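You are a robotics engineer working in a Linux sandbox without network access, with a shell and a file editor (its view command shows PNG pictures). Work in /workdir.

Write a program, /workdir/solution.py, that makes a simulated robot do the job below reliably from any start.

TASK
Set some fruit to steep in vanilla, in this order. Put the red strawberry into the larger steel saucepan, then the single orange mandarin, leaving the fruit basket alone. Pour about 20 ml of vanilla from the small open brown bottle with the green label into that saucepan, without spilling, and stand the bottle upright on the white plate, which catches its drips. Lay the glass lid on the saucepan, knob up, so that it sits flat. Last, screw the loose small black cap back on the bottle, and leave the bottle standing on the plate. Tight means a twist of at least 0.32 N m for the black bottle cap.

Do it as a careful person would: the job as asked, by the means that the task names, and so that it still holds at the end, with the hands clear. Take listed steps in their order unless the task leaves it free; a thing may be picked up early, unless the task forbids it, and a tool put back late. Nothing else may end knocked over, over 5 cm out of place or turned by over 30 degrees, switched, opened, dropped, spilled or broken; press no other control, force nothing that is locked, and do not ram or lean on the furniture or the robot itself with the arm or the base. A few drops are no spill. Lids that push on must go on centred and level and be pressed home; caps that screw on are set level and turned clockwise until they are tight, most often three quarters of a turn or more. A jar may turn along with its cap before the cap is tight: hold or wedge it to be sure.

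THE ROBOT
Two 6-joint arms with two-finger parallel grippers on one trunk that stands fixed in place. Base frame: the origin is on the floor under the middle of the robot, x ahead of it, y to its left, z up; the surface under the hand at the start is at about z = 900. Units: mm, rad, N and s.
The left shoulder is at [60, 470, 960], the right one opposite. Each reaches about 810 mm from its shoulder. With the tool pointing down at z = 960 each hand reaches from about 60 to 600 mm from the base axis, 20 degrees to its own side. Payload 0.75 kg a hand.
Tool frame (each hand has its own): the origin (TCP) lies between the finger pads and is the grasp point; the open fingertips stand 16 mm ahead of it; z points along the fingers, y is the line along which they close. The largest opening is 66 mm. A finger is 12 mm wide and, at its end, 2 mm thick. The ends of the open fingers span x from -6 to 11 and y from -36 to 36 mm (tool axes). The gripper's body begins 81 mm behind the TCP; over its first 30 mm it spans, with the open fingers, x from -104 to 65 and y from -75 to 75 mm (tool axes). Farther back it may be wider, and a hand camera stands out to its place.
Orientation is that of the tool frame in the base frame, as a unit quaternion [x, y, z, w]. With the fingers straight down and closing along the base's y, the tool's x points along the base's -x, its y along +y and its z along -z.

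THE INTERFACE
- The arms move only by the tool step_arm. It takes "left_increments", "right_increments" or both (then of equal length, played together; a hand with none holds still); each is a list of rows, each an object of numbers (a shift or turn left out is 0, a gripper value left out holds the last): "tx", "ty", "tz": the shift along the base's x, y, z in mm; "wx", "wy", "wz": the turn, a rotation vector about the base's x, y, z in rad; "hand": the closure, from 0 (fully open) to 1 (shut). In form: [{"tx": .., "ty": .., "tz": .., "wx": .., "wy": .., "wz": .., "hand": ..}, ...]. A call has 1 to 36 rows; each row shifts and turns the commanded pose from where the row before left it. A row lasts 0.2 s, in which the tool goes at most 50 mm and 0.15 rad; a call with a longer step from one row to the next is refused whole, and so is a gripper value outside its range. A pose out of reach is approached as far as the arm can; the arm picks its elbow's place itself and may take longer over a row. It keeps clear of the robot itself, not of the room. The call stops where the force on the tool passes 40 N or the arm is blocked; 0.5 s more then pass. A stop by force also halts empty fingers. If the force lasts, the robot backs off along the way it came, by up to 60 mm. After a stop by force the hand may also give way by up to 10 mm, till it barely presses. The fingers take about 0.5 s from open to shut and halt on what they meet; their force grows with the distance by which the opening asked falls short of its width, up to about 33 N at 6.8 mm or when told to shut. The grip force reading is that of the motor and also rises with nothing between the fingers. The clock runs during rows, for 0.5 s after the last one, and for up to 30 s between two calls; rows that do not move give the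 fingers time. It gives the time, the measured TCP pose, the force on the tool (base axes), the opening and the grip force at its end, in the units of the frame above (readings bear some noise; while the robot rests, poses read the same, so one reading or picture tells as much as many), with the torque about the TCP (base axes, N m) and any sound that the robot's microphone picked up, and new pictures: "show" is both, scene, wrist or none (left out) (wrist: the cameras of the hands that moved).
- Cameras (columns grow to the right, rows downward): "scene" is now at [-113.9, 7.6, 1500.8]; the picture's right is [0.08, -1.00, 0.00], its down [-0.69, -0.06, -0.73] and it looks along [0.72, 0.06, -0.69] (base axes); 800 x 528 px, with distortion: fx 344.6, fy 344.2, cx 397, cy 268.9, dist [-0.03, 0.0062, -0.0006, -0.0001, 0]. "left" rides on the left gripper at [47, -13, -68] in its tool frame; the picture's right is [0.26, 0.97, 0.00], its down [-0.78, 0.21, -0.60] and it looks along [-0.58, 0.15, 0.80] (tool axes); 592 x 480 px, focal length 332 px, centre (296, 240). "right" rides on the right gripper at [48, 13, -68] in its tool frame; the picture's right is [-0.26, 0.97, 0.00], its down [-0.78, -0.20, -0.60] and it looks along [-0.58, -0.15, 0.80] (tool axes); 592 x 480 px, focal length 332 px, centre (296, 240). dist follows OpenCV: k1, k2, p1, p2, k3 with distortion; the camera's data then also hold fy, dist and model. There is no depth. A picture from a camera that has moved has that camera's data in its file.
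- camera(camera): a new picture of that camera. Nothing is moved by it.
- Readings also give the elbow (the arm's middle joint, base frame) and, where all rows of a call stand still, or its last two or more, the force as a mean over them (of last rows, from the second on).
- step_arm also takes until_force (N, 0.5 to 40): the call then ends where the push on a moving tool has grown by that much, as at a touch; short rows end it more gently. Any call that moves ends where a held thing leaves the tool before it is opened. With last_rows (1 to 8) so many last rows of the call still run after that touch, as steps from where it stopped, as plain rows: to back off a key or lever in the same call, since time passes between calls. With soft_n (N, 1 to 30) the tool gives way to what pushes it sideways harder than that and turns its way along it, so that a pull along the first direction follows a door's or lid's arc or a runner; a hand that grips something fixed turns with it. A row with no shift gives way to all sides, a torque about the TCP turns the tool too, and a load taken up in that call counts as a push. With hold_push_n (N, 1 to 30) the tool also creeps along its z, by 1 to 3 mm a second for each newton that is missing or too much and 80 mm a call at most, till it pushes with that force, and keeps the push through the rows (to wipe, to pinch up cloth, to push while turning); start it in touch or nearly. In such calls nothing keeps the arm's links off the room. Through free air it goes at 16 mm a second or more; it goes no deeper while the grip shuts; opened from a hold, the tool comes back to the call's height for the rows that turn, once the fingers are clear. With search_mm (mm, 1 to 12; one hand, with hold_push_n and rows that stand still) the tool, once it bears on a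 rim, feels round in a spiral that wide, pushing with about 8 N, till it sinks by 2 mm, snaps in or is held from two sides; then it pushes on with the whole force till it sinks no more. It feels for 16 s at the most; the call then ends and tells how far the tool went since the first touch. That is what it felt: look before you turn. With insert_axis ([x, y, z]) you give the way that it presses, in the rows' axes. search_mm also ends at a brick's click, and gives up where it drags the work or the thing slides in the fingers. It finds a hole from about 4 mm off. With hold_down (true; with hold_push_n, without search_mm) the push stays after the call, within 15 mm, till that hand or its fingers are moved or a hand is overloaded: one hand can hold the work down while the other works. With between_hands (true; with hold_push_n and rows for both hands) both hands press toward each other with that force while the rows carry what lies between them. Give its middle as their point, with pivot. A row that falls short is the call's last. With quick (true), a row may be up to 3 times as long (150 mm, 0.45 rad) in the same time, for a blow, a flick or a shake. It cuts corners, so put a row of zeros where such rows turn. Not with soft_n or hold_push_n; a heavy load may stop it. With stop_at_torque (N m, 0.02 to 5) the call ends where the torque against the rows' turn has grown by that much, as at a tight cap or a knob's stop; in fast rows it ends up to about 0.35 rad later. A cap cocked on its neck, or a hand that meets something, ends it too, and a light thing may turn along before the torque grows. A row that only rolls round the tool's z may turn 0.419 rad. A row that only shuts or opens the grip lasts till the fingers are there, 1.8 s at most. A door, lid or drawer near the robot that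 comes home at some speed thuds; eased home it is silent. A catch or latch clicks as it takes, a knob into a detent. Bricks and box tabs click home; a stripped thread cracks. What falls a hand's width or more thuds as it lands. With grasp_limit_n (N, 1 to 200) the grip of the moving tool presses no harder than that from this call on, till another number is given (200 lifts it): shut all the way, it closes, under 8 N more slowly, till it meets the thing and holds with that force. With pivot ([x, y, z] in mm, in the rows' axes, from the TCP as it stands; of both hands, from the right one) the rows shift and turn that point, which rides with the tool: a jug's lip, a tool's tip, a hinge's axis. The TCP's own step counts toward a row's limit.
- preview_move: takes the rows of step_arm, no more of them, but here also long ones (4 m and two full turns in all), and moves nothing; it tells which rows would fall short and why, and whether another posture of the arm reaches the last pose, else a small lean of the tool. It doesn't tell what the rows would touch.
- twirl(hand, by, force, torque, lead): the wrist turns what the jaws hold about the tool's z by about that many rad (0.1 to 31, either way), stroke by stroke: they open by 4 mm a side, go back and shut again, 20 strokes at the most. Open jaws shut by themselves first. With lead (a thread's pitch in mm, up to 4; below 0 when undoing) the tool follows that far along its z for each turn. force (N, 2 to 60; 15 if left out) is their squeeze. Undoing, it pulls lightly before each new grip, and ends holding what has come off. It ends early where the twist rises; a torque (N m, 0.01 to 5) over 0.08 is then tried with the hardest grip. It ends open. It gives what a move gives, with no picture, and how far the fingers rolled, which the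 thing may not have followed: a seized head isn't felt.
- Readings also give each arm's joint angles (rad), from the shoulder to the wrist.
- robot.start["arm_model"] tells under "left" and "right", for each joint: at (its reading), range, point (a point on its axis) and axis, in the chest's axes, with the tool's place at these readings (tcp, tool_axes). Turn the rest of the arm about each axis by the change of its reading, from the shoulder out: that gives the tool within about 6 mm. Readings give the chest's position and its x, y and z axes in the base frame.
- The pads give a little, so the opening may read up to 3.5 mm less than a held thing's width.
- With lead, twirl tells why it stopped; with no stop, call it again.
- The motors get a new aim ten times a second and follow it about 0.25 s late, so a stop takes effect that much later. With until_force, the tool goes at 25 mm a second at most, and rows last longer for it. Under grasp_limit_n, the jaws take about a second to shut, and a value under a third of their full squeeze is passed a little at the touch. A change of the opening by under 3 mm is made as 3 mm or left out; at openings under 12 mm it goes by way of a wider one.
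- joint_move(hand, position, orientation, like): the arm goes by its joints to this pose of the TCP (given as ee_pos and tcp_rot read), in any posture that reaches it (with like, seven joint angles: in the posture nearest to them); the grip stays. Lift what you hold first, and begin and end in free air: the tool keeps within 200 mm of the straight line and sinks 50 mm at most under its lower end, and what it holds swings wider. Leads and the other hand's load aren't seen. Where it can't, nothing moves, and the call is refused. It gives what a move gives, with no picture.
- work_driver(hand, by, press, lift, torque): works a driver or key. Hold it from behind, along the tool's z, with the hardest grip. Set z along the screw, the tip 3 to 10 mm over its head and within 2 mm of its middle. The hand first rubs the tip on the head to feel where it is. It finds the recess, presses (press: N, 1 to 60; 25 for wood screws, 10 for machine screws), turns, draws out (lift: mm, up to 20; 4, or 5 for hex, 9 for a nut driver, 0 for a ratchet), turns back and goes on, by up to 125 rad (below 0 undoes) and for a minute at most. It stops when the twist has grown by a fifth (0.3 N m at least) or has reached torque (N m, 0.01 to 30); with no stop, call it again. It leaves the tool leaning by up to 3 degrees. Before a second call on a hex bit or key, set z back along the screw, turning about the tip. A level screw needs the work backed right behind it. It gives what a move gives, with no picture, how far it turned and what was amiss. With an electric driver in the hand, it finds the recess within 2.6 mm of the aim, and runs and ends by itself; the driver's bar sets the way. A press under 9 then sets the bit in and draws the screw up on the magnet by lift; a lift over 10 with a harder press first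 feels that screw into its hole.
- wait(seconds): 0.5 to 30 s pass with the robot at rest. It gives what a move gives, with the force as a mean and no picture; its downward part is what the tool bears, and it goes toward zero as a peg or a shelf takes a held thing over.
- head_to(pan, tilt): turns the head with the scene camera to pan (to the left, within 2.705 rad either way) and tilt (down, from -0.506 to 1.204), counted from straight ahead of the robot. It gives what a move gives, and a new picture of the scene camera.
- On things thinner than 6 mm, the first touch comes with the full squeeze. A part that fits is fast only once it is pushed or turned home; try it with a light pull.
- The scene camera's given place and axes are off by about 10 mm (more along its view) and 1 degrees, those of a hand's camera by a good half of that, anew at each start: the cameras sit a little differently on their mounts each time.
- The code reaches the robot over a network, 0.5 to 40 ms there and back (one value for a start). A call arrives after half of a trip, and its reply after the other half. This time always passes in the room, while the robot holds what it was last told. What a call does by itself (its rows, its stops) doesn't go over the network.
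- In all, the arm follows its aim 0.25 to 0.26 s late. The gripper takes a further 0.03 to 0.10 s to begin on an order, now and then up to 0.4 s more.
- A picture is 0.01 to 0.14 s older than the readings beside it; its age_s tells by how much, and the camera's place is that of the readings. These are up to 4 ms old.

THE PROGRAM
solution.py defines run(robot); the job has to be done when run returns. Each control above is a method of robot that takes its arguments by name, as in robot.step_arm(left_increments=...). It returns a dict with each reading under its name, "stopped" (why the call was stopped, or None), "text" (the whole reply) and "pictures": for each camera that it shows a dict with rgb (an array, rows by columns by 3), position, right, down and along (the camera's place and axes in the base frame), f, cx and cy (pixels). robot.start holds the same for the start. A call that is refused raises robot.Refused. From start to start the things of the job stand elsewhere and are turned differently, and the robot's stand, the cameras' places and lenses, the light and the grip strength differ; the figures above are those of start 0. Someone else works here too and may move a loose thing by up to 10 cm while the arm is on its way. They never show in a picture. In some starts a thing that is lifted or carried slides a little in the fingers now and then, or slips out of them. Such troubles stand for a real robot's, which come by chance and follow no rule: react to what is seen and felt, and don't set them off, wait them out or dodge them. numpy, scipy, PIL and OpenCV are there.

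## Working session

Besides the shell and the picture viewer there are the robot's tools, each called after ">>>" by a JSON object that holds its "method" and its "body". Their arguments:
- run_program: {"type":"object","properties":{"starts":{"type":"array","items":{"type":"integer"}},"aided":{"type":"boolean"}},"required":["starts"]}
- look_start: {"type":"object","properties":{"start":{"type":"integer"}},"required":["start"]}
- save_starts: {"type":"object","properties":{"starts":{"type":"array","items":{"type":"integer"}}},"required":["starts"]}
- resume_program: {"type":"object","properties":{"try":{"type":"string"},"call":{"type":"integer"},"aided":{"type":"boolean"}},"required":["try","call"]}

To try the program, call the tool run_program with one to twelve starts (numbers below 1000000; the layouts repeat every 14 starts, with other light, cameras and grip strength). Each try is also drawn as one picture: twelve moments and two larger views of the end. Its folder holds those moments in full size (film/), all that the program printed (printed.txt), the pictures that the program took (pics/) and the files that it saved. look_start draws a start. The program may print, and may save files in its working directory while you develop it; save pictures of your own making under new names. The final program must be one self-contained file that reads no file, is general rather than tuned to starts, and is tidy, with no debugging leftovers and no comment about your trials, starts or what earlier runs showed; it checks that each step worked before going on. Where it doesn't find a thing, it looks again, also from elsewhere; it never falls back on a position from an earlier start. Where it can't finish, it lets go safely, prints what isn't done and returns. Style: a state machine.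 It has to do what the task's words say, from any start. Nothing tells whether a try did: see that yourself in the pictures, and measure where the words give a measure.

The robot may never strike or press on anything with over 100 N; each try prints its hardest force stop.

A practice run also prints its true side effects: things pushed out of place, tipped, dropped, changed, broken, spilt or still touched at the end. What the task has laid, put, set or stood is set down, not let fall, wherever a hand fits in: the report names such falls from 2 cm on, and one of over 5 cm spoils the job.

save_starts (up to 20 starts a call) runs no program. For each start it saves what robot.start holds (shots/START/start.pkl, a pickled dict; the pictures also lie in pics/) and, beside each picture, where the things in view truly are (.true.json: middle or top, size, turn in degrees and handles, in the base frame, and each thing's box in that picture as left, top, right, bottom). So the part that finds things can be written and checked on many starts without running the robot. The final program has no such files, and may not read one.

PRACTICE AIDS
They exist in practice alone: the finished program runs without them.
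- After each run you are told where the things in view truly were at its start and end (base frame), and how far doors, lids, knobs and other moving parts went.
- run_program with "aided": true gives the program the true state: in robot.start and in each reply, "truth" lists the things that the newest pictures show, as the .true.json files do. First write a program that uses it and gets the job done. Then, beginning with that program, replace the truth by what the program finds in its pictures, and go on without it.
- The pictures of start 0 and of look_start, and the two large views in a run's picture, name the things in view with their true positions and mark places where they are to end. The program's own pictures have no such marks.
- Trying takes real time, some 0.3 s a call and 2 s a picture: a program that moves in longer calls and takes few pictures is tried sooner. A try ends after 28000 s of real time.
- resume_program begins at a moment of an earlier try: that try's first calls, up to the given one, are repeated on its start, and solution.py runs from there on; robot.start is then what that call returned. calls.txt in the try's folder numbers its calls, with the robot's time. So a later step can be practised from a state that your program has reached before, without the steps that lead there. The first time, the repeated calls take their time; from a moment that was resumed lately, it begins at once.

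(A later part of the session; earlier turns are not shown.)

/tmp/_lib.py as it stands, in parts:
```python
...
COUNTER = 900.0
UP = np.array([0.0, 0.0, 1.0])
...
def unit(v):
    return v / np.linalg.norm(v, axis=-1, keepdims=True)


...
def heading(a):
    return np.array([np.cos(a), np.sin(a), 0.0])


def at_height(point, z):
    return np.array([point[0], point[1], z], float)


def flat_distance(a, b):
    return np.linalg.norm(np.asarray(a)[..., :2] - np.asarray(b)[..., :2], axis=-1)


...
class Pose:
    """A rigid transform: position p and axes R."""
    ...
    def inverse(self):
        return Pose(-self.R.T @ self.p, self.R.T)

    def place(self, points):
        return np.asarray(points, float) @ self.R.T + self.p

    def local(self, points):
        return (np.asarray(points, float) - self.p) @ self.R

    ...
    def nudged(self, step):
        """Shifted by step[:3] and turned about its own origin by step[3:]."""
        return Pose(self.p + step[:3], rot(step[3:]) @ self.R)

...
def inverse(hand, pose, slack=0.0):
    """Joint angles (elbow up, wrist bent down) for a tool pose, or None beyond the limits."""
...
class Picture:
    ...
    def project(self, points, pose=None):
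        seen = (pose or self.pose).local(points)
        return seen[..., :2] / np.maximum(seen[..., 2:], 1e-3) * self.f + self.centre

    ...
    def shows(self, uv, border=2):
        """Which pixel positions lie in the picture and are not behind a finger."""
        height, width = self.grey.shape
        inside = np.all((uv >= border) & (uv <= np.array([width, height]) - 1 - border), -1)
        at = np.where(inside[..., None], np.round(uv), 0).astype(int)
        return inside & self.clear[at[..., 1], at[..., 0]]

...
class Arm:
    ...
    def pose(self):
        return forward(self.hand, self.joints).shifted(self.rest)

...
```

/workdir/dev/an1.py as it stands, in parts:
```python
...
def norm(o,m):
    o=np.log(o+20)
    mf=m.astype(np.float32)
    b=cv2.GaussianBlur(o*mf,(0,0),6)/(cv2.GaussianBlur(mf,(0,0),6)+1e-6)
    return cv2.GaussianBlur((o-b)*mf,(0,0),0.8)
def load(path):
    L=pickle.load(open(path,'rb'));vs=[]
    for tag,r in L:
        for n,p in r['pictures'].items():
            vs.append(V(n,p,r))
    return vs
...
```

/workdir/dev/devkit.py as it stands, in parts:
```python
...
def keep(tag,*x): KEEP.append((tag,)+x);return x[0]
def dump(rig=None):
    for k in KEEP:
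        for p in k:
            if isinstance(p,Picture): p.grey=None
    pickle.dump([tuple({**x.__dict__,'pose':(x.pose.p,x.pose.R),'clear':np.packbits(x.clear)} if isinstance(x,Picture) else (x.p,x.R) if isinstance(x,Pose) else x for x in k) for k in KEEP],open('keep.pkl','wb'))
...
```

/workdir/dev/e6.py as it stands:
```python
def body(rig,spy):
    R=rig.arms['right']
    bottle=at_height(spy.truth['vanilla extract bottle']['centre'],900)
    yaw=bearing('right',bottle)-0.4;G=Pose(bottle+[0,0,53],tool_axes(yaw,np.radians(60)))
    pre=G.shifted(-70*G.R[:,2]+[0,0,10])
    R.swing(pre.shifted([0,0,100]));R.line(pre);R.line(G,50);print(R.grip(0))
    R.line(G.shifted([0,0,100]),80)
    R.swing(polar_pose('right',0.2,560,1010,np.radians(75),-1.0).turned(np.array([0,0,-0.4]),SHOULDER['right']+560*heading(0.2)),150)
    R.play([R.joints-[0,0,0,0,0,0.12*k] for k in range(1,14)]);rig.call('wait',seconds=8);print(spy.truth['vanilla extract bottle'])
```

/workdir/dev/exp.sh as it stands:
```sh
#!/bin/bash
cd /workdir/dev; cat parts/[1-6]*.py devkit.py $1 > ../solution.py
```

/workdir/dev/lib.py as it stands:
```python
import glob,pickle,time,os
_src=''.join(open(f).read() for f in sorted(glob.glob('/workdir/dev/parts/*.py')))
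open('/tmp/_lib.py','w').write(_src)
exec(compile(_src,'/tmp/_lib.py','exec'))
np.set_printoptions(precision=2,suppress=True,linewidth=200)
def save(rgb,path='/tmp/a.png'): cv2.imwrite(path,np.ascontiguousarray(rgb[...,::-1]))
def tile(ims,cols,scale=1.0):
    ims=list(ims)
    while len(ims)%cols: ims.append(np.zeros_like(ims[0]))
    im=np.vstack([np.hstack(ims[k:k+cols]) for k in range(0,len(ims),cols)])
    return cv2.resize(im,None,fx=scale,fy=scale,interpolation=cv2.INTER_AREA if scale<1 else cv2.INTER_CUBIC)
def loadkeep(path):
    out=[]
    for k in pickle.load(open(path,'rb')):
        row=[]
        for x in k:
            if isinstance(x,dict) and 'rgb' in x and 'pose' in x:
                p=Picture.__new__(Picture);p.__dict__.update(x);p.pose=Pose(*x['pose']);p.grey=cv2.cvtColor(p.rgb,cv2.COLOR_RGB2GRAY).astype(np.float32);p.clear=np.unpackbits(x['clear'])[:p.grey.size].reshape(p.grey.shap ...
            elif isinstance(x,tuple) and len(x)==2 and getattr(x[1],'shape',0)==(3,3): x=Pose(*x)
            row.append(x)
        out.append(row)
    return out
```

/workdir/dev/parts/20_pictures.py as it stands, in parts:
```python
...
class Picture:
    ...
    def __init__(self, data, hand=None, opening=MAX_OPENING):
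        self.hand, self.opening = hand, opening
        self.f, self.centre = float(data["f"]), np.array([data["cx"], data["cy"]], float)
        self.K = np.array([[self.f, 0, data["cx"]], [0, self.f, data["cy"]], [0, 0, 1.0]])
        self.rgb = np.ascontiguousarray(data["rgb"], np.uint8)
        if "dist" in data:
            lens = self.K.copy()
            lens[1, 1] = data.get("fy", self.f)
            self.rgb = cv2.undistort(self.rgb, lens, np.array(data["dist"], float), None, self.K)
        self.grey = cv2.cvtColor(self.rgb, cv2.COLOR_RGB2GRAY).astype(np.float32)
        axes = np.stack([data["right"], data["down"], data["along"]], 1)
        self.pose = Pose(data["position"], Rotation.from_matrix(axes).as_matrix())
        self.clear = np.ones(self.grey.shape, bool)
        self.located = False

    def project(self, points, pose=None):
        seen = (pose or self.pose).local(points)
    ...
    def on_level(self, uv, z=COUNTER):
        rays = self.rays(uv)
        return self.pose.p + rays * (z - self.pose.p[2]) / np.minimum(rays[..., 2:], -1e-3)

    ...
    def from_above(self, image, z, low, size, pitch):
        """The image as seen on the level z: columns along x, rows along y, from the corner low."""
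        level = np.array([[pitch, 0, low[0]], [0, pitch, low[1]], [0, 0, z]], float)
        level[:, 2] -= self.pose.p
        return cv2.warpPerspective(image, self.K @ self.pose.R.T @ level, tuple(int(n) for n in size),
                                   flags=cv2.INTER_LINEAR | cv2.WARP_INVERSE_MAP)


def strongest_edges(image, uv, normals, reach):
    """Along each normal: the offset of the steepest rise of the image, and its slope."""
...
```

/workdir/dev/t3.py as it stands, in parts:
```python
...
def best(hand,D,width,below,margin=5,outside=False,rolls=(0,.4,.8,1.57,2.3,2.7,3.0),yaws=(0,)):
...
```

>>> {"method": "run_program", "body": {"starts": [3,17,31], "aided": true}}

```text
start 3: the program ran to its end; ended at 27 s after 8 calls; force stops 0; side effects: vanilla bottle tipped; spilled 79 ml or g; vanilla bottle is still touched; something was spilt; picture: runs/010_start3/film.png
truly, at the start (base frame, mm): strawberry middle [320.0, -243.0, 922.0], turned -131.0 degrees; saucepan middle [693.0, 30.0, 949.0], turned 0.0 degrees; mandarin middle [566.0, 181.0, 923.0], turned 89.0 degrees; vanilla extract bottle middle [500.0, -159.0, 962.0], turned 170.0 degrees; side plate middle [395.0, -10.0, 910.0], turned -90.0 degrees; saucepan lid middle [371.0, 237.0, 929.0], turned 81.0 degrees; silicone spatula middle [430.0, 500.0, 906.0], turned -90.0 degrees; ramekin middle [650.0, -410.0, 923.0], turned -90.0 degrees; hob power key middle [644.0, 505.0, 903.0], slid to -0.0 (shut 0.0, open 2.0); hob plus key middle [644.0, 542.0, 903.0], slid to -0.0 (shut 0.0, open 2.0); hob minus key middle [644.0, 570.0, 903.0], slid to -0.0 (shut 0.0, open 2.0)
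truly, at the end (base frame, mm): strawberry middle [320.0, -243.0, 922.0], turned -131.0 degrees; saucepan middle [693.0, 30.0, 949.0], turned 0.0 degrees; mandarin middle [566.0, 181.0, 923.0], turned 89.0 degrees; vanilla extract bottle middle [600.0, -348.0, 1006.0], turned -152.0 degrees; side plate middle [395.0, -10.0, 910.0], turned -90.0 degrees; saucepan lid middle [371.0, 237.0, 929.0], turned 81.0 degrees; ramekin middle [650.0, -410.0, 923.0], turned -90.0 degrees; whisk middle [730.0, -290.0, 927.0], turned 3.0 degrees; ramekin middle [780.0, -420.0, 923.0], turned -90.0 degrees; teaspoon middle [680.0, -200.0, 907.0], turned -4.0 degrees; spoon middle [690.0, -135.0, 909.0], turned 2.0 degrees; silicone spatula middle [430.0, 500.0, 906.0], turned -90.0 degrees; dial middle [890.0, -150.0, 948.0], turned to 0.0 degrees (shut 0.0, open 355.0); kitchen timer middle [890.0, -150.0, 917.0], turned -90.0 degrees; lid middle [960.0, -450.0, 944.0], turned -82.0 degrees; black bottle cap middle [395.0, -62.0, 914.0], turned -90.0 degrees
truly, parts that move: hob power key slides from 0 (shut) to 2 (open) mm: -0 at the start, -0 to -0 on the way, -0 at the end; hob plus key slides from 0 (shut) to 2 (open) mm: -0 at the start, -0 to -0 on the way, -0 at the end; hob minus key slides from 0 (shut) to 2 (open) mm: -0 at the start, -0 to -0 on the way, -0 at the end; dial turns from 0 (shut) to 355 (open) degrees: 0 at the start, 0 to 0 on the way, 0 at the end
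47.6
{'name': 'vanilla extract bottle', 'centre': [600.0, -348.0, 1006.0], 'size': [49.0, 49.0, 124.0], 'yaw': -152.0, 'tilt': 125, 'foot_top_z': [943.0, 1068.0]}
real 91 s

start 17: the program ran to its end; ended at 27 s after 8 calls; force stops 0; side effects: vanilla bottle tipped; spilled 77 ml or g; vanilla bottle is still touched; something was spilt; picture: runs/010_start17/film.png
truly, at the start (base frame, mm): strawberry middle [320.0, -243.0, 922.0], turned -131.0 degrees; saucepan middle [693.0, 30.0, 949.0], turned 0.0 degrees; mandarin middle [566.0, 181.0, 923.0], turned 89.0 degrees; vanilla extract bottle middle [500.0, -159.0, 962.0], turned 170.0 degrees; side plate middle [395.0, -10.0, 910.0], turned -90.0 degrees; saucepan lid middle [371.0, 237.0, 929.0], turned 81.0 degrees; silicone spatula middle [430.0, 500.0, 906.0], turned -90.0 degrees; black bottle cap middle [395.0, -62.0, 914.0], turned -90.0 degrees
truly, at the end (base frame, mm): strawberry middle [320.0, -243.0, 922.0], turned -131.0 degrees; saucepan middle [693.0, 30.0, 949.0], turned 0.0 degrees; mandarin middle [566.0, 181.0, 923.0], turned 89.0 degrees; vanilla extract bottle middle [603.0, -350.0, 1006.0], turned -151.0 degrees; side plate middle [395.0, -10.0, 910.0], turned -90.0 degrees; saucepan lid middle [371.0, 237.0, 929.0], turned 81.0 degrees; ramekin middle [650.0, -410.0, 923.0], turned -90.0 degrees; whisk middle [730.0, -290.0, 927.0], turned 3.0 degrees; ramekin middle [780.0, -420.0, 923.0], turned -90.0 degrees; teaspoon middle [680.0, -200.0, 907.0], turned -4.0 degrees; spoon middle [690.0, -135.0, 909.0], turned 2.0 degrees; silicone spatula middle [430.0, 500.0, 906.0], turned -90.0 degrees; dial middle [890.0, -150.0, 948.0], turned to 0.0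 degrees (shut 0.0, open 355.0); kitchen timer middle [890.0, -150.0, 917.0], turned -90.0 degrees; lid middle [960.0, -450.0, 944.0], turned -82.0 degrees; black bottle cap middle [395.0, -62.0, 914.0], turned -90.0 degrees
truly, parts that move: dial turns from 0 (shut) to 355 (open) degrees: 0 at the start, 0 to 0 on the way, 0 at the end
47.5
{'name': 'vanilla extract bottle', 'centre': [603.0, -350.0, 1006.0], 'size': [49.0, 49.0, 124.0], 'yaw': -151.0, 'tilt': 126, 'foot_top_z': [943.0, 1069.0]}
real 92 s

start 31: the program ran to its end; ended at 27 s after 8 calls; force stops 0; side effects: vanilla bottle tipped; spilled 62 ml or g; vanilla bottle is still touched; something was spilt; picture: runs/010_start31/film.png
truly, at the start (base frame, mm): strawberry middle [320.0, -243.0, 922.0], turned -131.0 degrees; saucepan middle [693.0, 30.0, 949.0], turned 0.0 degrees; mandarin middle [566.0, 181.0, 923.0], turned 89.0 degrees; vanilla extract bottle middle [500.0, -159.0, 962.0], turned 170.0 degrees; side plate middle [395.0, -10.0, 910.0], turned -90.0 degrees; saucepan lid middle [371.0, 237.0, 929.0], turned 81.0 degrees; silicone spatula middle [430.0, 500.0, 906.0], turned -90.0 degrees; black bottle cap middle [395.0, -62.0, 914.0], turned -90.0 degrees
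truly, at the end (base frame, mm): strawberry middle [320.0, -243.0, 922.0], turned -131.0 degrees; saucepan middle [693.0, 30.0, 949.0], turned 0.0 degrees; mandarin middle [566.0, 181.0, 923.0], turned 89.0 degrees; vanilla extract bottle middle [602.0, -350.0, 1005.0], turned -152.0 degrees; side plate middle [395.0, -10.0, 910.0], turned -90.0 degrees; saucepan lid middle [371.0, 237.0, 929.0], turned 81.0 degrees; ramekin middle [650.0, -410.0, 923.0], turned -90.0 degrees; whisk middle [730.0, -290.0, 927.0], turned 3.0 degrees; ramekin middle [780.0, -420.0, 923.0], turned -90.0 degrees; teaspoon middle [680.0, -200.0, 907.0], turned -4.0 degrees; spoon middle [690.0, -135.0, 909.0], turned 2.0 degrees; silicone spatula middle [430.0, 500.0, 906.0], turned -90.0 degrees; dial middle [890.0, -150.0, 948.0], turned to 0.0 degrees (shut 0.0, open 355.0); kitchen timer middle [890.0, -150.0, 917.0], turned -90.0 degrees; lid middle [960.0, -450.0, 944.0], turned -82.0 degrees; black bottle cap middle [395.0, -62.0, 914.0], turned -90.0 degrees
truly, parts that move: dial turns from 0 (shut) to 355 (open) degrees: 0 at the start, 0 to 0 on the way, 0 at the end
47.7
{'name': 'vanilla extract bottle', 'centre': [602.0, -350.0, 1005.0], 'size': [49.0, 49.0, 124.0], 'yaw': -152.0, 'tilt': 125, 'foot_top_z': [942.0, 1067.0]}
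real 79 s
```

```bash
cd /workdir/runs; for d in 010*; do cat $d/timing.txt | tr '\n' '|'; echo; done
```

```text
step_arm 3.6 3.8|step_arm 1.4 5.7|step_arm 3.8 8.1|step_arm 3.0 9.6|step_arm 3.2 11.9|step_arm 6.3 15.0|step_arm 21.3 18.3|wait 49.4 26.8|
step_arm 5.1 4.4|step_arm 1.4 6.2|step_arm 3.7 8.5|step_arm 2.8 10.0|step_arm 3.3 12.3|step_arm 7.5 15.4|step_arm 20.7 18.8|wait 46.6 27.3|
step_arm 3.3 3.8|step_arm 1.5 5.7|step_arm 3.1 8.0|step_arm 2.6 9.5|step_arm 3.3 11.8|step_arm 6.9 15.0|step_arm 21.3 18.4|wait 37.3 26.9|
```

```bash
cd /workdir/dev
ls -la /tmp/survey.pkl; cat > t4.py <<'E'
from lib import *
A=pickle.load(open('/tmp/survey.pkl','rb'))
ims=[]
for s,d in A.items():
    row=[]
    for name,r in (('strawberry',40),('mandarin',45),('vanilla extract bottle',75),('black bottle cap',40),('side plate',110),('saucepan lid',110)):
        c=np.array(d['truth'][name]['centre']);best=None
        for p in d['P']:
            uv=p.project(c);z=p.pose.local(c)[2]
            if z>0 and p.shows(uv,40):
                sc=z+0.5*np.linalg.norm(uv-p.centre)*(r/50)
                if best is None or sc<best[0]: best=(sc,p,uv,z)
        if best is None: row.append(np.zeros((130,130,3),np.uint8));continue
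        _,p,uv,z=best;k=65/(r*p.f/z)
        row.append(cv2.warpAffine(p.rgb,np.array([[k,0,65-k*uv[0]],[0,k,65-k*uv[1]]]),(130,130),flags=cv2.INTER_CUBIC))
    ims+=row
save(tile(ims,12))
E
python3 t4.py
```

```text
-rw-r--r-- 1 agent agent 413736372 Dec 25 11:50 /tmp/survey.pkl
```

View /tmp/a.png

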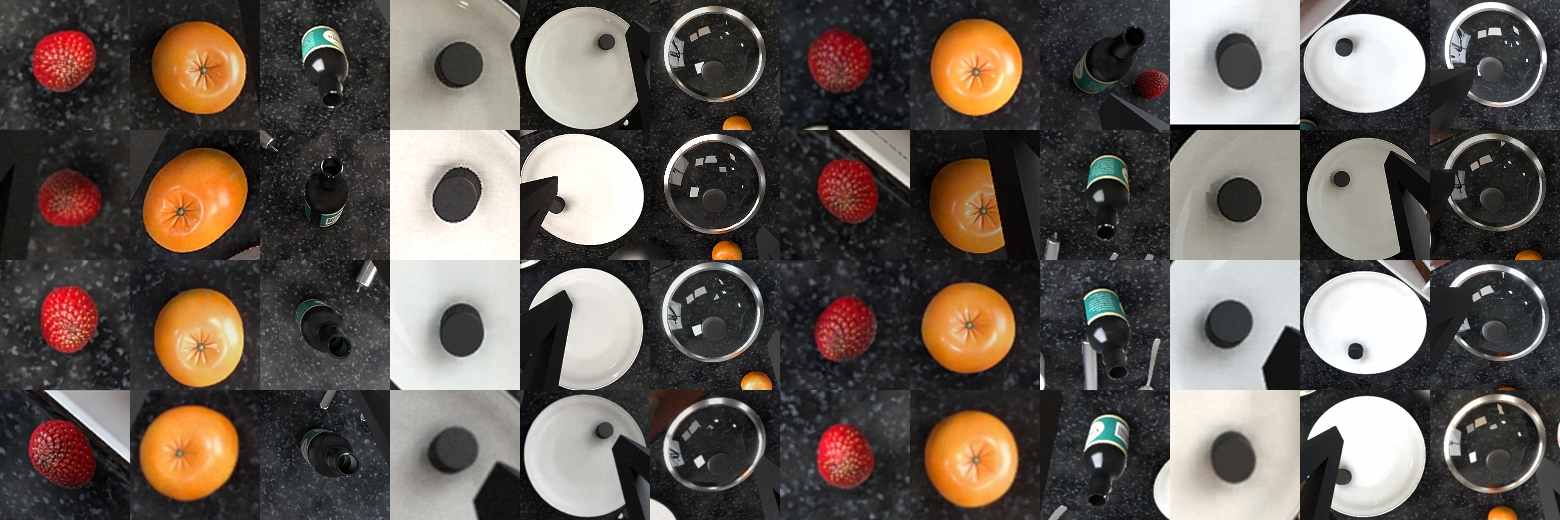

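```bash
cd /workdir/dev; cat > parts/40_things.py <<'E'
# ----------------------------------------------------------------------------------------------
# The things of the job: their shapes, and how they are found in pictures
# ----------------------------------------------------------------------------------------------

# A thing's frame has its origin in the middle of its underside.
PAN_INSIDE, PAN_RIM, PAN_HEIGHT, PAN_FLOOR = 82.0, 89.2, 92.7, 4.0
PLATE_WELL, PLATE_RIM, PLATE_HEIGHT, PLATE_FLOOR = 66.0, 100.0, 20.4, 6.0
LID_RIM, LID_RIM_HEIGHT, KNOB_RADIUS, KNOB_HEIGHT = 89.9, 10.7, 20.0, 52.5
BOTTLE_RADIUS, BOTTLE_HEIGHT = 24.7, 123.5
CAP_RADIUS, CAP_HEIGHT = 13.5, 16.0
SEARCH_LOW, SEARCH_HIGH = np.array([220.0, -520.0]), np.array([780.0, 600.0])


def tone(picture, name):
    """An image that is the higher, the more a pixel is bright, dark, warm, cream or teal."""
    if name not in picture.tones:
        r, g, b = cv2.split(cv2.GaussianBlur(picture.rgb.astype(np.float32), (0, 0), 0.6))
        picture.tones[name] = {"bright": lambda: np.sqrt(r + g + b) / 14,
                               "dark": lambda: np.sqrt(r + g + b) / -14,
                               "warm": lambda: 2 * (r - b) / (r + b + 60),
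                               "cream": lambda: np.sqrt(r) / 8,
                               "teal": lambda: 4 * (g - r) / (g + r + 60)}[name]()
    return picture.tones[name]


def coloured(picture, name):
    r, g, b = cv2.split(cv2.GaussianBlur(picture.rgb.astype(np.float32), (0, 0), 1.5))
    if name == "red":
        return (r > 1.55 * g + 6) & (r > 1.55 * b + 6) & (g - b < 0.2 * (r - b))
    if name == "orange":
        return (r > 1.6 * b + 30) & (g - b > 0.2 * (r - b)) & (g - b < 0.75 * (r - b))
    return (g > 1.25 * r + 5) & (b > 1.1 * r + 2) & (b < 1.15 * g)


# An outline is a list of edges: the tone that is high inside, and points with their tangents and
# outward directions.

def arc(name, radius, z, angles, outward=None):
    radial = np.c_[np.cos(angles), np.sin(angles), 0 * angles]
    outward = radial if outward is None else np.tile(outward, (len(angles), 1))
    return name, radius * radial + z * UP, np.cross(UP, radial), outward


def flanks(name, radius, low, high, eye, count):
    """The two sides of an upright cylinder as seen from the eye."""
    facing, half = facing_angles(radius, eye)
    radial = np.repeat([heading(facing - half), heading(facing + half)], count, 0)
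    heights = np.tile(np.linspace(low, high, count), 2)[:, None]
    return name, radius * radial + heights * UP, np.tile(UP, (2 * count, 1)), radial


def facing_angles(radius, eye):
    return np.arctan2(eye[1], eye[0]), np.arccos(min(radius / (np.hypot(eye[0], eye[1]) + 1e-6), 1))


def ring_outline(radius, z):
    return lambda eye: [arc("bright", radius, z, np.linspace(0, 2 * np.pi, 120, endpoint=False))]


def ball_outline(radius, height):
    axes = np.array([radius, radius, height / 2])

    def outline(eye):
        toward = (eye - axes[2] * UP) / axes
        u = unit(np.cross(toward, [1.0, 0.1, 0.0]))
        angles = np.linspace(0, 2 * np.pi, 48, endpoint=False)[:, None]
        radial = np.cos(angles) * u + np.sin(angles) * np.cross(unit(toward), u)
        share = 1 / max(toward @ toward, 1.1)
        rim = share * toward + np.sqrt(1 - share) * radial
        return [("warm", rim * axes + axes[2] * UP, unit(np.cross(toward, radial) * axes), radial)]
    return outline


def bottle_outline(eye):
    facing, half = facing_angles(BOTTLE_RADIUS, eye)
    front = facing + half * np.linspace(-0.85, 0.85, 16)
    return [flanks("teal", BOTTLE_RADIUS, 13, 54, eye, 14),
            arc("cream", BOTTLE_RADIUS, 60.0, front, UP), arc("cream", BOTTLE_RADIUS, 7.0, front, -UP)]


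def cap_outline(eye):
    facing, half = facing_angles(CAP_RADIUS, eye)
    angles = np.linspace(-np.pi, np.pi, 40, endpoint=False)
    front = np.abs(angles) < half
    return [arc("dark", CAP_RADIUS, CAP_HEIGHT - 0.5, facing + angles[~front]),
            arc("dark", CAP_RADIUS, 0.0, facing + angles[front]),
            flanks("dark", CAP_RADIUS, 3, CAP_HEIGHT - 3, eye, 3)]


def fit_outline(pictures, outline, guess, spread, reaches=(8, 4, 2), slack=0.6):
    """Moves the outline onto the pictures' edges, within the spread of each freedom.

    Returns the pose, the share of the visible outline that lies on edges, and how many whole
    outlines' worth was visible.
    """
    spread, step = np.array(spread, float) + 1e-6, np.zeros(6)

    def misfit(x):
        pose = guess.nudged(x * spread)
        return np.concatenate([((picture.project(pose.place(points)) - found) * normals).sum(1) / noise
                               for picture, points, found, normals, noise in seen] + [x])

    for reach in reaches:
        pose, seen, probed, visible = guess.nudged(step * spread), [], 0, 0.0
        for picture in pictures:
            edges = outline(pose.local(picture.pose.p))
            scale = picture.f / max(np.linalg.norm(pose.p + 20 * UP - picture.pose.p), 60)
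            for name, points, tangents, outwards in edges:
                uv, along, out = (picture.project(pose.place(points + 0.1 * d)) for d in (0, tangents, outwards))
                normals = (along - uv)[:, ::-1] * [1, -1]
                normals /= np.linalg.norm(normals, axis=1, keepdims=True) + 1e-9
                normals *= np.where(((out - uv) * normals).sum(1, keepdims=True) < 0, 1, -1)
                shown = picture.shows(uv, 4) & (picture.pose.local(pose.place(points))[:, 2] > 10)
                if not shown.any():
                    continue
                offset, slope = strongest_edges(tone(picture, name), uv[shown], normals[shown],
                                                max(reach * scale, 2.5))
                good = slope > 0.04
                probed += shown.sum()
                visible += shown.sum() / sum(len(edge[1]) for edge in edges)
                found = uv[shown] + offset[:, None] * normals[shown]
                seen.append((picture, points[shown][good], found[good], normals[shown][good],
                             np.hypot(0.6, scale * max(slack, reach / 4))))
        if sum(len(edge[1]) for edge in seen) < 10:
            return guess, 0.0, visible
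        step = least_squares(misfit, step, loss="cauchy", max_nfev=12).x
    return guess.nudged(step * spread), np.sum(np.abs(misfit(step)[:-6]) < 1.3) / probed, visible


def blob_guesses(colour, height, area):
    """Places under patches of a colour that have about the right size."""
    def guesses(pictures, floor):
        found = []
        for picture in pictures:
            mask = cv2.morphologyEx((coloured(picture, colour) & picture.clear).astype(np.uint8),
                                    cv2.MORPH_CLOSE, np.ones((7, 7), np.uint8))
            _, _, stats, middles = cv2.connectedComponentsWithStats(mask)
            for pixels, uv in zip(stats[1:, 4], middles[1:]):
                point = picture.on_level(uv, floor + height)
                share = pixels * (picture.pose.local(point)[2] / picture.f) ** 2 / area
                if pixels > 25 and 0.12 < share < 2.5:
                    if colour == "teal":
                        point = point + 18 * unit(at_height(point - picture.pose.p, 0))
                    found.append((abs(np.log(share)), at_height(point, floor)))
        return [point for _, point in sorted(found, key=lambda entry: entry[0])]
    return guesses


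def ring_guesses(name, radius, height):
    """Places where the pictures, laid flat at the ring's height, show a circle of its size."""
    pitch = min(2.5, radius / 9)
    size = ((SEARCH_HIGH - SEARCH_LOW) / pitch).astype(int)
    y, x = np.mgrid[-int(radius / pitch) - 3:int(radius / pitch) + 4,
                    -int(radius / pitch) - 3:int(radius / pitch) + 4].astype(np.float32) + 1e-3
    ring = np.exp(-0.5 * (np.hypot(x, y) - radius / pitch) ** 2)
    ring /= ring.sum()

    def guesses(pictures, floor):
        votes, voters = 0.0, 0.3
        for picture in pictures:
            view = floor + height, SEARCH_LOW, size, pitch
            flat = picture.from_above(tone(picture, name), *view)
            valid = cv2.erode(picture.from_above(picture.clear.astype(np.float32), *view), np.ones((3, 3)))
            rows, columns = np.indices(flat.shape)
            points = np.stack([columns * pitch + SEARCH_LOW[0], rows * pitch + SEARCH_LOW[1],
                               np.full(flat.shape, floor + height)], -1)
            valid = ((valid > 0.99) & (picture.pose.local(points)[..., 2] > 10)).astype(np.float32)
            gy, gx = np.gradient(cv2.GaussianBlur(flat, (0, 0), 0.7))
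            weight = valid / (np.hypot(gx, gy) + 0.08)
            votes = votes - sum(cv2.filter2D(g * weight, -1, ring * d / np.hypot(x, y),
                                             borderType=cv2.BORDER_CONSTANT) for g, d in ((gx, x), (gy, y)))
            voters = voters + cv2.filter2D(valid, -1, ring, borderType=cv2.BORDER_CONSTANT)
        score = (votes / voters).astype(np.float32)
        peaks = np.argwhere((score == cv2.dilate(score, np.ones((15, 15)))) & (score > 0.08))
        peaks = peaks[np.argsort(-score[tuple(peaks.T)])]
        return [at_height(peak[::-1] * pitch + SEARCH_LOW, floor) for peak in peaks]
    return guesses


class Kind:
    """How a thing looks, and the columns (radius, height) that it fills."""

    def __init__(self, guesses, outline, slack, columns):
        self.guesses, self.outline, self.slack, self.columns = guesses, outline, slack, columns


KINDS = {
    "pan": Kind(ring_guesses("bright", PAN_RIM, PAN_HEIGHT), ring_outline(PAN_RIM, PAN_HEIGHT), 0.6,
                [(PAN_RIM, PAN_HEIGHT)]),
    "plate": Kind(ring_guesses("bright", PLATE_RIM, PLATE_HEIGHT), ring_outline(PLATE_RIM, PLATE_HEIGHT),
                  0.6, []),
    "lid": Kind(ring_guesses("bright", LID_RIM, LID_RIM_HEIGHT), ring_outline(LID_RIM, LID_RIM_HEIGHT), 0.6,
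                [(LID_RIM, 16), (60, 30), (KNOB_RADIUS, 58)]),
    "strawberry": Kind(blob_guesses("red", 20, 1250), ball_outline(18.5, 42), 1.8, [(22, 44)]),
    "mandarin": Kind(blob_guesses("orange", 23, 2800), ball_outline(30.7, 46), 1.2, [(31, 46)]),
    "bottle": Kind(blob_guesses("teal", 34, 1100), bottle_outline, 0.6,
                   [(BOTTLE_RADIUS, 85), (13, BOTTLE_HEIGHT)]),
    "cap": Kind(ring_guesses("dark", CAP_RADIUS + 1, CAP_HEIGHT - 5), cap_outline, 0.5,
                [(CAP_RADIUS, CAP_HEIGHT)]),
}


def find(name, pictures, floor=COUNTER, near=None, within=140):
    """The place of a thing that stands on the floor, or None where the pictures do not show it."""
    kind = KINDS[name]
    tried, best = [], (0.0, None)
    for guess in kind.guesses(pictures, floor):
        if (np.any(guess[:2] < SEARCH_LOW) or np.any(guess[:2] > SEARCH_HIGH) or len(tried) > 3
                or near is not None and flat_distance(guess, near) > within
                or any(flat_distance(guess, other) < 15 for other in tried)):
            continue
        pose, support, visible = fit_outline(pictures, kind.outline, Pose(guess), (15, 15, 0, 0, 0, 0),
                                             (14, 7, 4, 2) if name == "bottle" else (7, 4, 2), kind.slack)
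        tried.append(pose.p)
        merit = support * min(visible / 0.6, 1)
        if DEBUG: print('   ',name,guess,pose.p,'%.2f %.2f'%(support,visible))
        if merit > max(best[0], 0.45):
            best = merit, pose.p
    return best[1]


DEBUG = False
E
python3 - <<'E'
s=open('parts/20_pictures.py').read()
s=s.replace("        self.located = False\n\n    def project","        self.located, self.tones = False, {}\n\n    def project")
open('parts/20_pictures.py','w').write(s)
s=open('lib.py').read()
s=s.replace("p.pose=Pose(*x['pose']);","p.pose=Pose(*x['pose']);p.tones={};")
open('lib.py','w').write(s)
s=open('devkit.py').read()
s=s.replace("if isinstance(p,Picture): p.grey=None","if isinstance(p,Picture): p.grey=None;p.tones={}")
open('devkit.py','w').write(s)
E
cat > t5.py <<'E'
from lib import *
import lib,sys
A=pickle.load(open('/tmp/survey.pkl','rb'))
TN={'pan':'saucepan','plate':'side plate','lid':'saucepan lid','strawberry':'strawberry','mandarin':'mandarin','bottle':'vanilla extract bottle','cap':'black bottle cap'}
lib.DEBUG=len(sys.argv)>1
for s,d in A.items():
    if len(sys.argv)>1 and str(s) not in sys.argv[1:]: continue
    for p in d['P']: p.tones={}
    out=[];E={}
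    t0=time.time()
    for n in TN:
        t=d['truth'][TN[n]];c=np.array(t['centre'])
        if n=='pan': c=c-83*heading(np.radians(t['yaw']))
        f=find(n,d['P'],906 if n=='cap' else 900)
        E[n]=(c,f)
    a=np.array([E[n][0][:2] for n in ('pan','plate','lid')])@[1,1j];b=np.array([E[n][1][:2] for n in ('pan','plate','lid')])@[1,1j];k=np.vdot(a-a.mean(),b-b.mean())/np.vdot(a-a.mean(),a-a.mean())
    print(s,'%.1fs'%(time.time()-t0),' '.join('%s %s'%(n[:5],None if f is None else np.round(f[:2]@[1,1j]-((c[:2]@[1,1j]-a.mean())*k+b.mean()),1)) for n,(c,f) in E.items()))
    for p in d['P']: p.tones={}
E
python3 t5.py; python3 t5.py 1 5
```

```text
0 2.4s pan (-0.1+0j) plate (0.1-0.1j) lid 0.1j straw -0.4j manda (-1.1-1.8j) bottl None cap (0.2-0j)
1 2.3s pan (-0.2-0j) plate (0.2-0.2j) lid 0.2j straw (0.3+0.4j) manda (-2.6-0.3j) bottl None cap (-0.4-0.1j)
2 2.0s pan (-0.1+0.1j) plate -0.1j lid (0.1+0.1j) straw -1.6j manda (-2.6+1.9j) bottl None cap (-0-0j)
5 2.3s pan (-0+0.1j) plate (-0-0.1j) lid (0.1+0j) straw (-0.7-1.4j) manda (-2.1+1.1j) bottl None cap (-0-0j)
6 2.1s pan 0.2j plate (-0.2-0.1j) lid (0.2-0.1j) straw (0.1+0.2j) manda (-3.7+0.5j) bottl None cap (-0.1-0.2j)
8 2.2s pan (-0.5+0j) plate (0.3-0.4j) lid (0.2+0.3j) straw (-1.9-0.3j) manda (-1.3+2j) bottl None cap 0.6j
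9 2.3s pan (-0.1+0.2j) plate (-0-0.3j) lid (0.2+0.1j) straw (-2.1-0.6j) manda (-0.6-5.3j) bottl None cap (-0.8-0.4j)
13 2.0s pan (-0-0.1j) plate (0.1+0j) lid (-0.1+0.1j) straw (-1.6-0.7j) manda None bottl None cap (-0.5+1.1j)
    pan [632.5 135.  900. ] [632.42 136.56 900.  ] 0.85 4.12
    pan [330. 480. 900.] [331.48 479.35 900.  ] 0.29 0.66
    pan [605. 555. 900.] [602.18 556.27 900.  ] 0.43 0.37
    pan [370.  55. 900.] [372.18  54.7  900.  ] 0.21 3.48
    plate [375.   72.5 900. ] [374.11  73.07 900.  ] 0.88 4.34
    plate [695.  592.5 900. ] [691.29 594.26 900.  ] 0.54 0.40
    plate [382.5 322.5 900. ] [382.01 321.5  900.  ] 0.27 3.12
    plate [352.5 502.5 900. ] [353.29 502.65 900.  ] 0.17 0.88
    lid [397.5 330.  900. ] [398.86 331.91 900.  ] 0.84 3.67
    lid [385.  80. 900.] [384.76  81.23 900.  ] 0.14 4.46
    lid [702.5 585.  900. ] [699.34 587.74 900.  ] 0.63 0.42
    lid [ 680. -350.  900.] [ 680.15 -348.4   900.  ] 0.21 2.67
    strawberry [ 338.61 -166.42  900.  ] [ 341.24 -164.82  900.  ] 0.96 3.90
    strawberry [423.52 533.31 900.  ] [429.1  533.16 900.  ] 0.40 1.00
    strawberry [ 351.58 -151.15  900.  ] [ 345.85 -155.06  900.  ] 0.44 3.98
    mandarin [579.17 299.62 900.  ] [577.57 298.17 900.  ] 0.52 4.48
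    mandarin [639.93 176.75 900.  ] [634.97 174.72 900.  ] 0.09 5.54
    mandarin [643.84 188.9  900.  ] [645.63 191.61 900.  ] 0.11 5.21
    mandarin [262.61 257.3  900.  ] [262.51 259.5  900.  ] 0.16 1.92
    bottle [ 410.19 -129.33  900.  ] [ 409.   -124.98  900.  ] 0.29 5.07
    bottle [770.13 405.23 900.  ] [774.59 407.35 900.  ] 0.16 1.35
    bottle [ 405.29 -105.35  900.  ] [ 401.86 -113.2   900.  ] 0.14 4.35
    bottle [ 406.97 -142.35  900.  ] [ 409.16 -125.23  900.  ] 0.34 5.08
    cap [321.5   77.72 906.  ] [321.41  76.94 906.  ] 0.87 2.52
    cap [721.06 298.44 906.  ] [718.99 301.72 906.  ] 0.18 3.30
    cap [704.94 338.72 906.  ] [696.33 340.96 906.  ] 0.36 2.46
    cap [746.83 332.28 906.  ] [749.88 332.09 906.  ] 0.23 2.59
1 2.5s pan (-0.2-0j) plate (0.2-0.2j) lid 0.2j straw (0.3+0.4j) manda (-2.6-0.3j) bottl None cap (-0.4-0.1j)
    pan [605.   32.5 900. ] [605.91  32.09 900.  ] 0.94 4.09
    pan [ 737.5 -447.5  900. ] [ 738.46 -449.37  900.  ] 0.25 0.90
    pan [327.5 415.  900. ] [326.83 413.83 900.  ] 0.22 1.23
    pan [335.  35. 900.] [336.24  35.24 900.  ] 0.17 2.59
    plate [370. -10. 900.] [369.59 -11.35 900.  ] 1.00 4.11
    plate [690. 500. 900.] [689.99 501.49 900.  ] 0.29 1.02
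    plate [365.  227.5 900. ] [366.7  227.79 900.  ] 0.25 4.16
    plate [ 665. -460.  900.] [ 664.05 -458.62  900.  ] 0.23 1.46
    lid [377.5 230.  900. ] [378.34 231.39 900.  ] 0.94 4.59
    lid [382.5 -10.  900. ] [383.45 -14.68 900.  ] 0.12 4.50
    lid [695. 490. 900.] [692.88 492.79 900.  ] 0.41 1.07
    lid [ 675. -450.  900.] [ 675.33 -445.56  900.  ] 0.28 1.50
    strawberry [ 293.69 -224.34  900.  ] [ 294.26 -224.7   900.  ] 0.97 2.98
    strawberry [417.05 434.69 900.  ] [423.88 434.64 900.  ] 0.32 2.25
    strawberry [430.67 408.54 900.  ] [426.06 410.36 900.  ] 0.18 2.71
    strawberry [ 309.23 -228.29  900.  ] [ 309.36 -227.7   900.  ] 0.26 3.90
    mandarin [559.25 231.59 900.  ] [555.81 230.44 900.  ] 0.49 4.77
    mandarin [276.36 205.99 900.  ] [272.37 201.73 900.  ] 0.13 2.83
    mandarin [543.28 210.58 900.  ] [551.83 222.3  900.  ] 0.47 4.73
    mandarin [563.59 206.97 900.  ] [561.74 212.98 900.  ] 0.15 4.73
    bottle [ 459.82 -257.39  900.  ] [ 458.27 -254.65  900.  ] 0.40 4.63
    bottle [ 446.77 -274.44  900.  ] [ 458.44 -261.38  900.  ] 0.22 4.95
    bottle [ 477.89 -258.01  900.  ] [ 470.07 -252.    900.  ] 0.18 4.65
    bottle [ 437.43 -269.72  900.  ] [ 438.83 -267.47  900.  ] 0.15 4.20
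    cap [421.39  -6.06 906.  ] [421.5   -6.99 906.  ] 0.97 4.00
    cap [672.72 424.11 906.  ] [669.54 428.95 906.  ] 0.44 1.37
    cap [614.72 512.72 906.  ] [605.63 511.05 906.  ] 0.38 1.30
    cap [ 667.89 -436.22  906.  ] [ 679.69 -439.62  906.  ] 0.46 1.00
5 2.3s pan (-0+0.1j) plate (-0-0.1j) lid (0.1+0j) straw (-0.7-1.4j) manda (-2.1+1.1j) bottl None cap (-0-0j)
```

```bash
cd /workdir/dev; cat >> lib.py <<'E'
TN={'pan':'saucepan','plate':'side plate','lid':'saucepan lid','strawberry':'strawberry','mandarin':'mandarin','bottle':'vanilla extract bottle','cap':'black bottle cap'}
def overlay(p,outline,pose,r,size=260,z=25,img=None,gamma=0.7):
    c=pose.place([0,0,z]);uv=p.project(c);k=size/2/(r*p.f/max(p.pose.local(c)[2],30))
    M=np.array([[k,0,size/2-k*uv[0]],[0,k,size/2-k*uv[1]]])
    im=cv2.warpAffine(p.rgb if img is None else img,M,(size,size),flags=cv2.INTER_CUBIC);im=(255*(im/255.)**gamma).astype(np.uint8)
    for n,pts,_,_ in outline(pose.local(p.pose.p)):
        for q in p.project(pose.place(pts))*k+M[:,2]:
            if np.all(np.abs(q)<2000): cv2.circle(im,tuple(int(round(v)) for v in q),1,(255,0,255),-1)
    return im
def tonergb(p,n): return np.repeat(np.clip(tone(p,n)*100+60,0,255).astype(np.uint8)[...,None],3,2)
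E
cat > t6.py <<'E'
from lib import *
A=pickle.load(open('/tmp/survey.pkl','rb'));d=A[5]
for p in d['P']: p.tones={}
ims=[]
for n,c,r,t in (('mandarin',[558,229.5,900],50,'warm'),('bottle',[457.5,-255,900],55,'teal')):
    P=[p for p in d['P'] if p.shows(p.project(np.array(c)+[0,0,25]),20) and p.pose.local(c)[2]>0][:5]
    P+=P[:1]*(5-len(P))
    ims+=[overlay(p,KINDS[n].outline,Pose(c),r) for p in P]+[overlay(p,KINDS[n].outline,Pose(c),r,img=tonergb(p,t),gamma=1) for p in P]
save(tile(ims,5))
E
python3 t6.py
```

```text
(no output)
```

View /tmp/a.png

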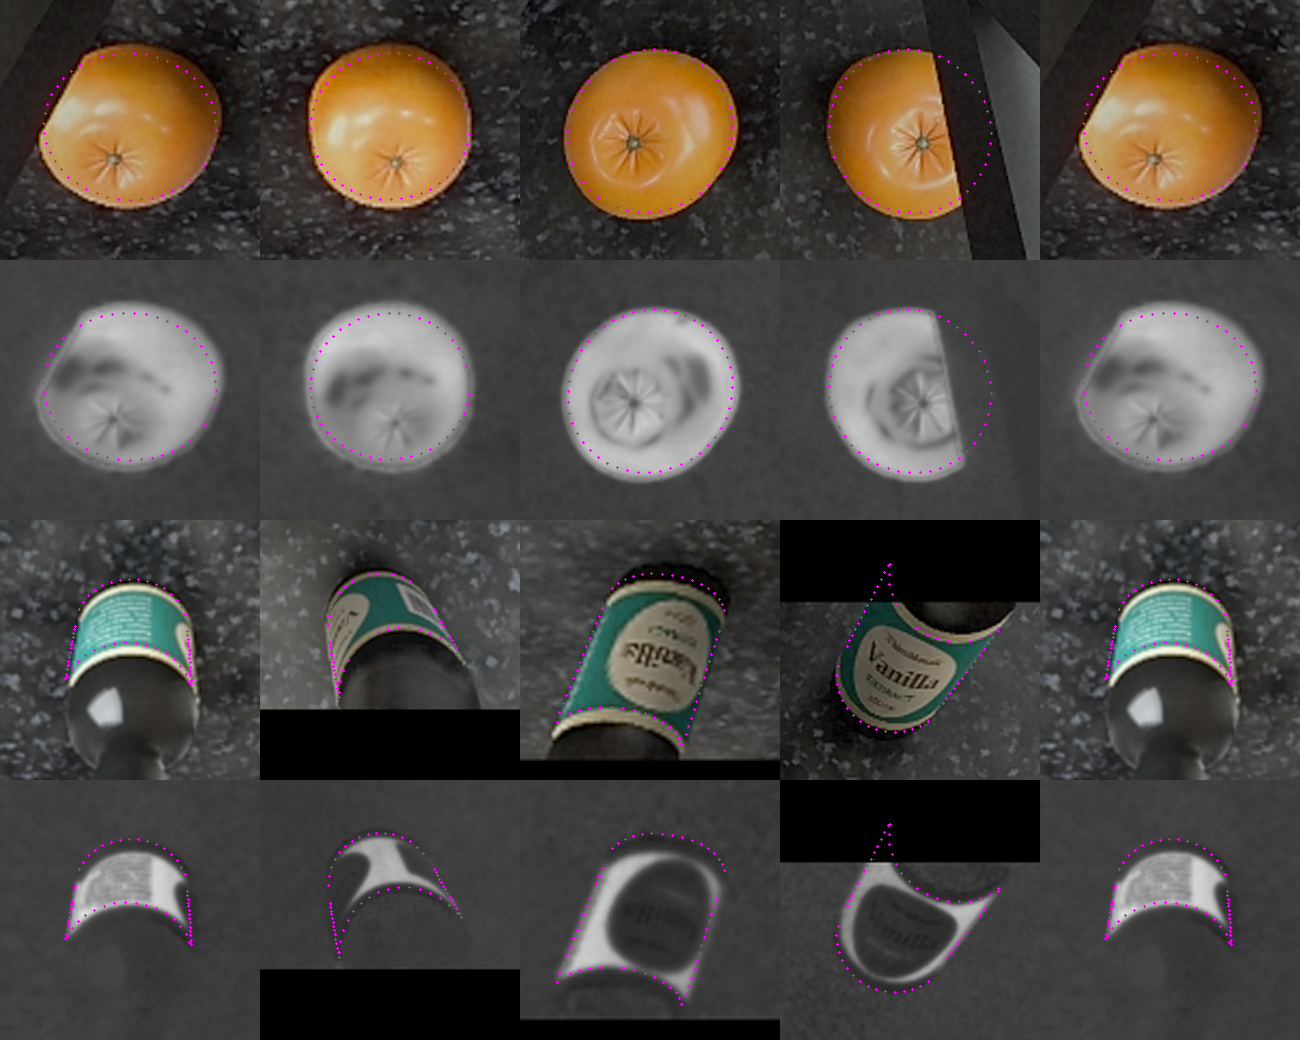

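```bash
cd /workdir/dev; python3 - <<'E'
s=open('parts/40_things.py').read()
s=s.replace('"warm": lambda: 2 * (r - b) / (r + b + 60)','"warm": lambda: 4 * (r - b) / (r + b + 300)')
s=s.replace('''def ball_outline(radius, height):
    axes = np.array([radius, radius, height / 2])
''','''def ball_outline(radius, half_height, middle):
    axes = np.array([radius, radius, half_height])
''').replace("(eye - axes[2] * UP) / axes","(eye - middle * UP) / axes").replace("rim * axes + axes[2] * UP","rim * axes + middle * UP")
s=s.replace("ball_outline(18.5, 42)","ball_outline(18.5, 21, 21)").replace("ball_outline(30.7, 46)","ball_outline(31, 26, 23)")
s=s.replace('''flanks("teal", BOTTLE_RADIUS, 13, 54, eye, 14),
            arc("cream", BOTTLE_RADIUS, 60.0, front, UP), arc("cream", BOTTLE_RADIUS, 7.0, front, -UP)]''','''flanks("teal", BOTTLE_RADIUS, LABEL[0] + 6, LABEL[1] - 6, eye, 14),
            arc("cream", BOTTLE_RADIUS, LABEL[1], front, UP), arc("cream", BOTTLE_RADIUS, LABEL[0], front, -UP)]''')
s=s.replace("BOTTLE_RADIUS, BOTTLE_HEIGHT = 24.7, 123.5","BOTTLE_RADIUS, BOTTLE_HEIGHT, LABEL = 24.7, 123.5, (10.0, 64.0)")
open('parts/40_things.py','w').write(s)
E
cat > t7.py <<'E'
from lib import *
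import lib
A=pickle.load(open('/tmp/survey.pkl','rb'))
obs={n:[] for n in ('mandarin','strawberry','bottle')}
for s,d in A.items():
    for p in d['P']: p.tones={}
    E={}
    for n in ('pan','plate','lid'):
        t=d['truth'][TN[n]];c=np.array(t['centre'])
        if n=='pan': c=c-83*heading(np.radians(t['yaw']))
        E[n]=(c,find(n,d['P']))
    a=np.array([E[n][0][:2] for n in E])@[1,1j];b=np.array([E[n][1][:2] for n in E])@[1,1j];k=np.vdot(a-a.mean(),b-b.mean())/np.vdot(a-a.mean(),a-a.mean())
    for n in obs:
        w=(np.array(d['truth'][TN[n]]['centre'][:2])@[1,1j]-a.mean())*k+b.mean();obs[n].append((d['P'],np.array([w.real,w.imag,900])))
def gaps(n,outline):
    out=[]
    for P,c in obs[n]:
        for p in P:
            if p.pose.local(c)[2]<20: continue
            for j,(name,pts,tan,outw) in enumerate(outline(p.pose.p-c)):
                uv,al,o=(p.project(c+pts+0.1*d) for d in (0,tan,outw));nr=unit((al-uv)[:,::-1]*[1,-1]);nr*=np.where(((o-uv)*nr).sum(1,keepdims=True)<0,1,-1)
                sh=p.shows(uv,6)
                if not sh.any(): continue
                off,sl=strongest_edges(tone(p,name),uv[sh],nr[sh],5);sc=np.abs(((o-uv)*nr).sum(1))[sh]*10
                ok=(sl>0.04)&(sc>0.3)
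                out+=[(j,v) for v in -(off/sc)[ok]]
    return np.array(out)
for n,G in (('mandarin',[(r,h,m) for r in (30.5,31,31.5) for h in (24.5,26,27.5) for m in (22,23,24)]),('strawberry',[(r,h,m) for r in (17.5,18.2,19) for h in (19.5,21,22.5) for m in (18,19.5,21)])):
    res=[(np.median(np.abs(g[:,1])),np.median(g[:,1]),x) for x in G for g in [gaps(n,ball_outline(*x))]]
    print(n,[(round(a,2),round(b,2),x) for a,b,x in sorted(res)[:3]])
g=gaps('bottle',bottle_outline);print([np.percentile(g[g[:,0]==j,1],[25,50,75]) for j in range(3)])
g=gaps('bottle',bottle_outline)
E
python3 t7.py
```

```text
mandarin [(np.float64(1.03), np.float64(0.98), (31.5, 27.5, 22)), (np.float64(1.09), np.float64(0.99), (31.5, 27.5, 24)), (np.float64(1.12), np.float64(1.08), (31.5, 27.5, 23))]
strawberry [(np.float64(0.97), np.float64(0.11), (18.2, 22.5, 18)), (np.float64(1.01), np.float64(-0.32), (19, 21, 18)), (np.float64(1.02), np.float64(-0.55), (19, 22.5, 18))]
[array([-2.29,  0.11,  1.45]), array([1.43, 2.14, 2.75]), array([0.09, 0.65, 1.35])]
```

```bash
cd /workdir/dev; sed -i 's/ball_outline(31, 26, 23), 1.2/ball_outline(32, 27.5, 22.5), 1.5/; s/ball_outline(18.5, 21, 21), 1.8/ball_outline(18.3, 22, 18.5), 1.8/; s/(10.0, 64.0)/(10.0, 65.5)/' parts/40_things.py; python3 t5.py; python3 t5.py 13 | grep -E "bottle|mandarin"; python3 - <<'E'
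from lib import *
import lib
K=loadkeep('../runs/008_start3/keep.pkl');ims=[]
for k in K:
    if k[0] in('pre','at','held','lifted'):
        p=k[1];lib.DEBUG=True;print(k[0],p.located)
        b=find('bottle',[p]) if k[0]!='lifted' else None
        if b is not None: last=b;lastp=p
        pose=Pose(b) if b is not None else p.pose@lastp.pose.inverse()@Pose(last)
        ims.append(overlay(p,bottle_outline,pose,60,400,z=45))
save(tile(ims,4))
E
```

```text
0 2.3s pan (-0.1+0j) plate (0.1-0.1j) lid 0.1j straw (0.4-0.3j) manda (-0.5-0.4j) bottl (0.2-0.1j) cap (0.2-0j)
1 2.5s pan (-0.2-0j) plate (0.2-0.2j) lid 0.2j straw (0.5-0.3j) manda (-0.6+0.2j) bottl (-0-0.2j) cap (-0.4-0.1j)
2 2.3s pan (-0.1+0.1j) plate -0.1j lid (0.1+0.1j) straw (-0.2-1.1j) manda (-0.5+0.3j) bottl (0.3+0.3j) cap (-0-0j)
5 2.6s pan (-0+0.1j) plate (-0-0.1j) lid (0.1+0j) straw (-0.4-1.2j) manda (-0.8-0.3j) bottl (0.3-0j) cap (-0-0j)
6 2.7s pan 0.2j plate (-0.2-0.1j) lid (0.2-0.1j) straw 0.1j manda (-0.6-0.6j) bottl (0.1+0.4j) cap (-0.1-0.2j)
8 2.7s pan (-0.5+0j) plate (0.3-0.4j) lid (0.2+0.3j) straw (-1.5-0.5j) manda (-0.6-0.1j) bottl (-0.3-0.2j) cap 0.6j
9 2.8s pan (-0.1+0.2j) plate (-0-0.3j) lid (0.2+0.1j) straw (-1.5-1j) manda (-0.7-0.7j) bottl (-1.4-1.1j) cap (-0.8-0.4j)
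13 2.4s pan (-0-0.1j) plate (0.1+0j) lid (-0.1+0.1j) straw (-1-0.8j) manda (-0.5+0.1j) bottl (0.1+0.3j) cap (-0.5+1.1j)
    mandarin [275.78 231.17 900.  ] [275.78 231.17 900.  ] 0.00 2.50
    mandarin [567.4  280.72 900.  ] [568.2  280.01 900.  ] 0.86 5.42
    mandarin [ 281.27 -174.77  900.  ] [ 281.27 -174.77  900.  ] 0.00 2.44
    mandarin [262.83 242.9  900.  ] [259.43 248.99 900.  ] 0.14 2.10
    bottle [ 424.4  -127.14  900.  ] [ 416.6  -121.54  900.  ] 0.54 5.70
pre True
    bottle [ 519.75 -165.09  900.  ] [ 496.64 -161.17  900.  ] 0.63 0.63
at True
held True
    bottle [ 502.51 -163.54  900.  ] [ 498.83 -161.34  900.  ] 0.89 0.62
lifted False
```

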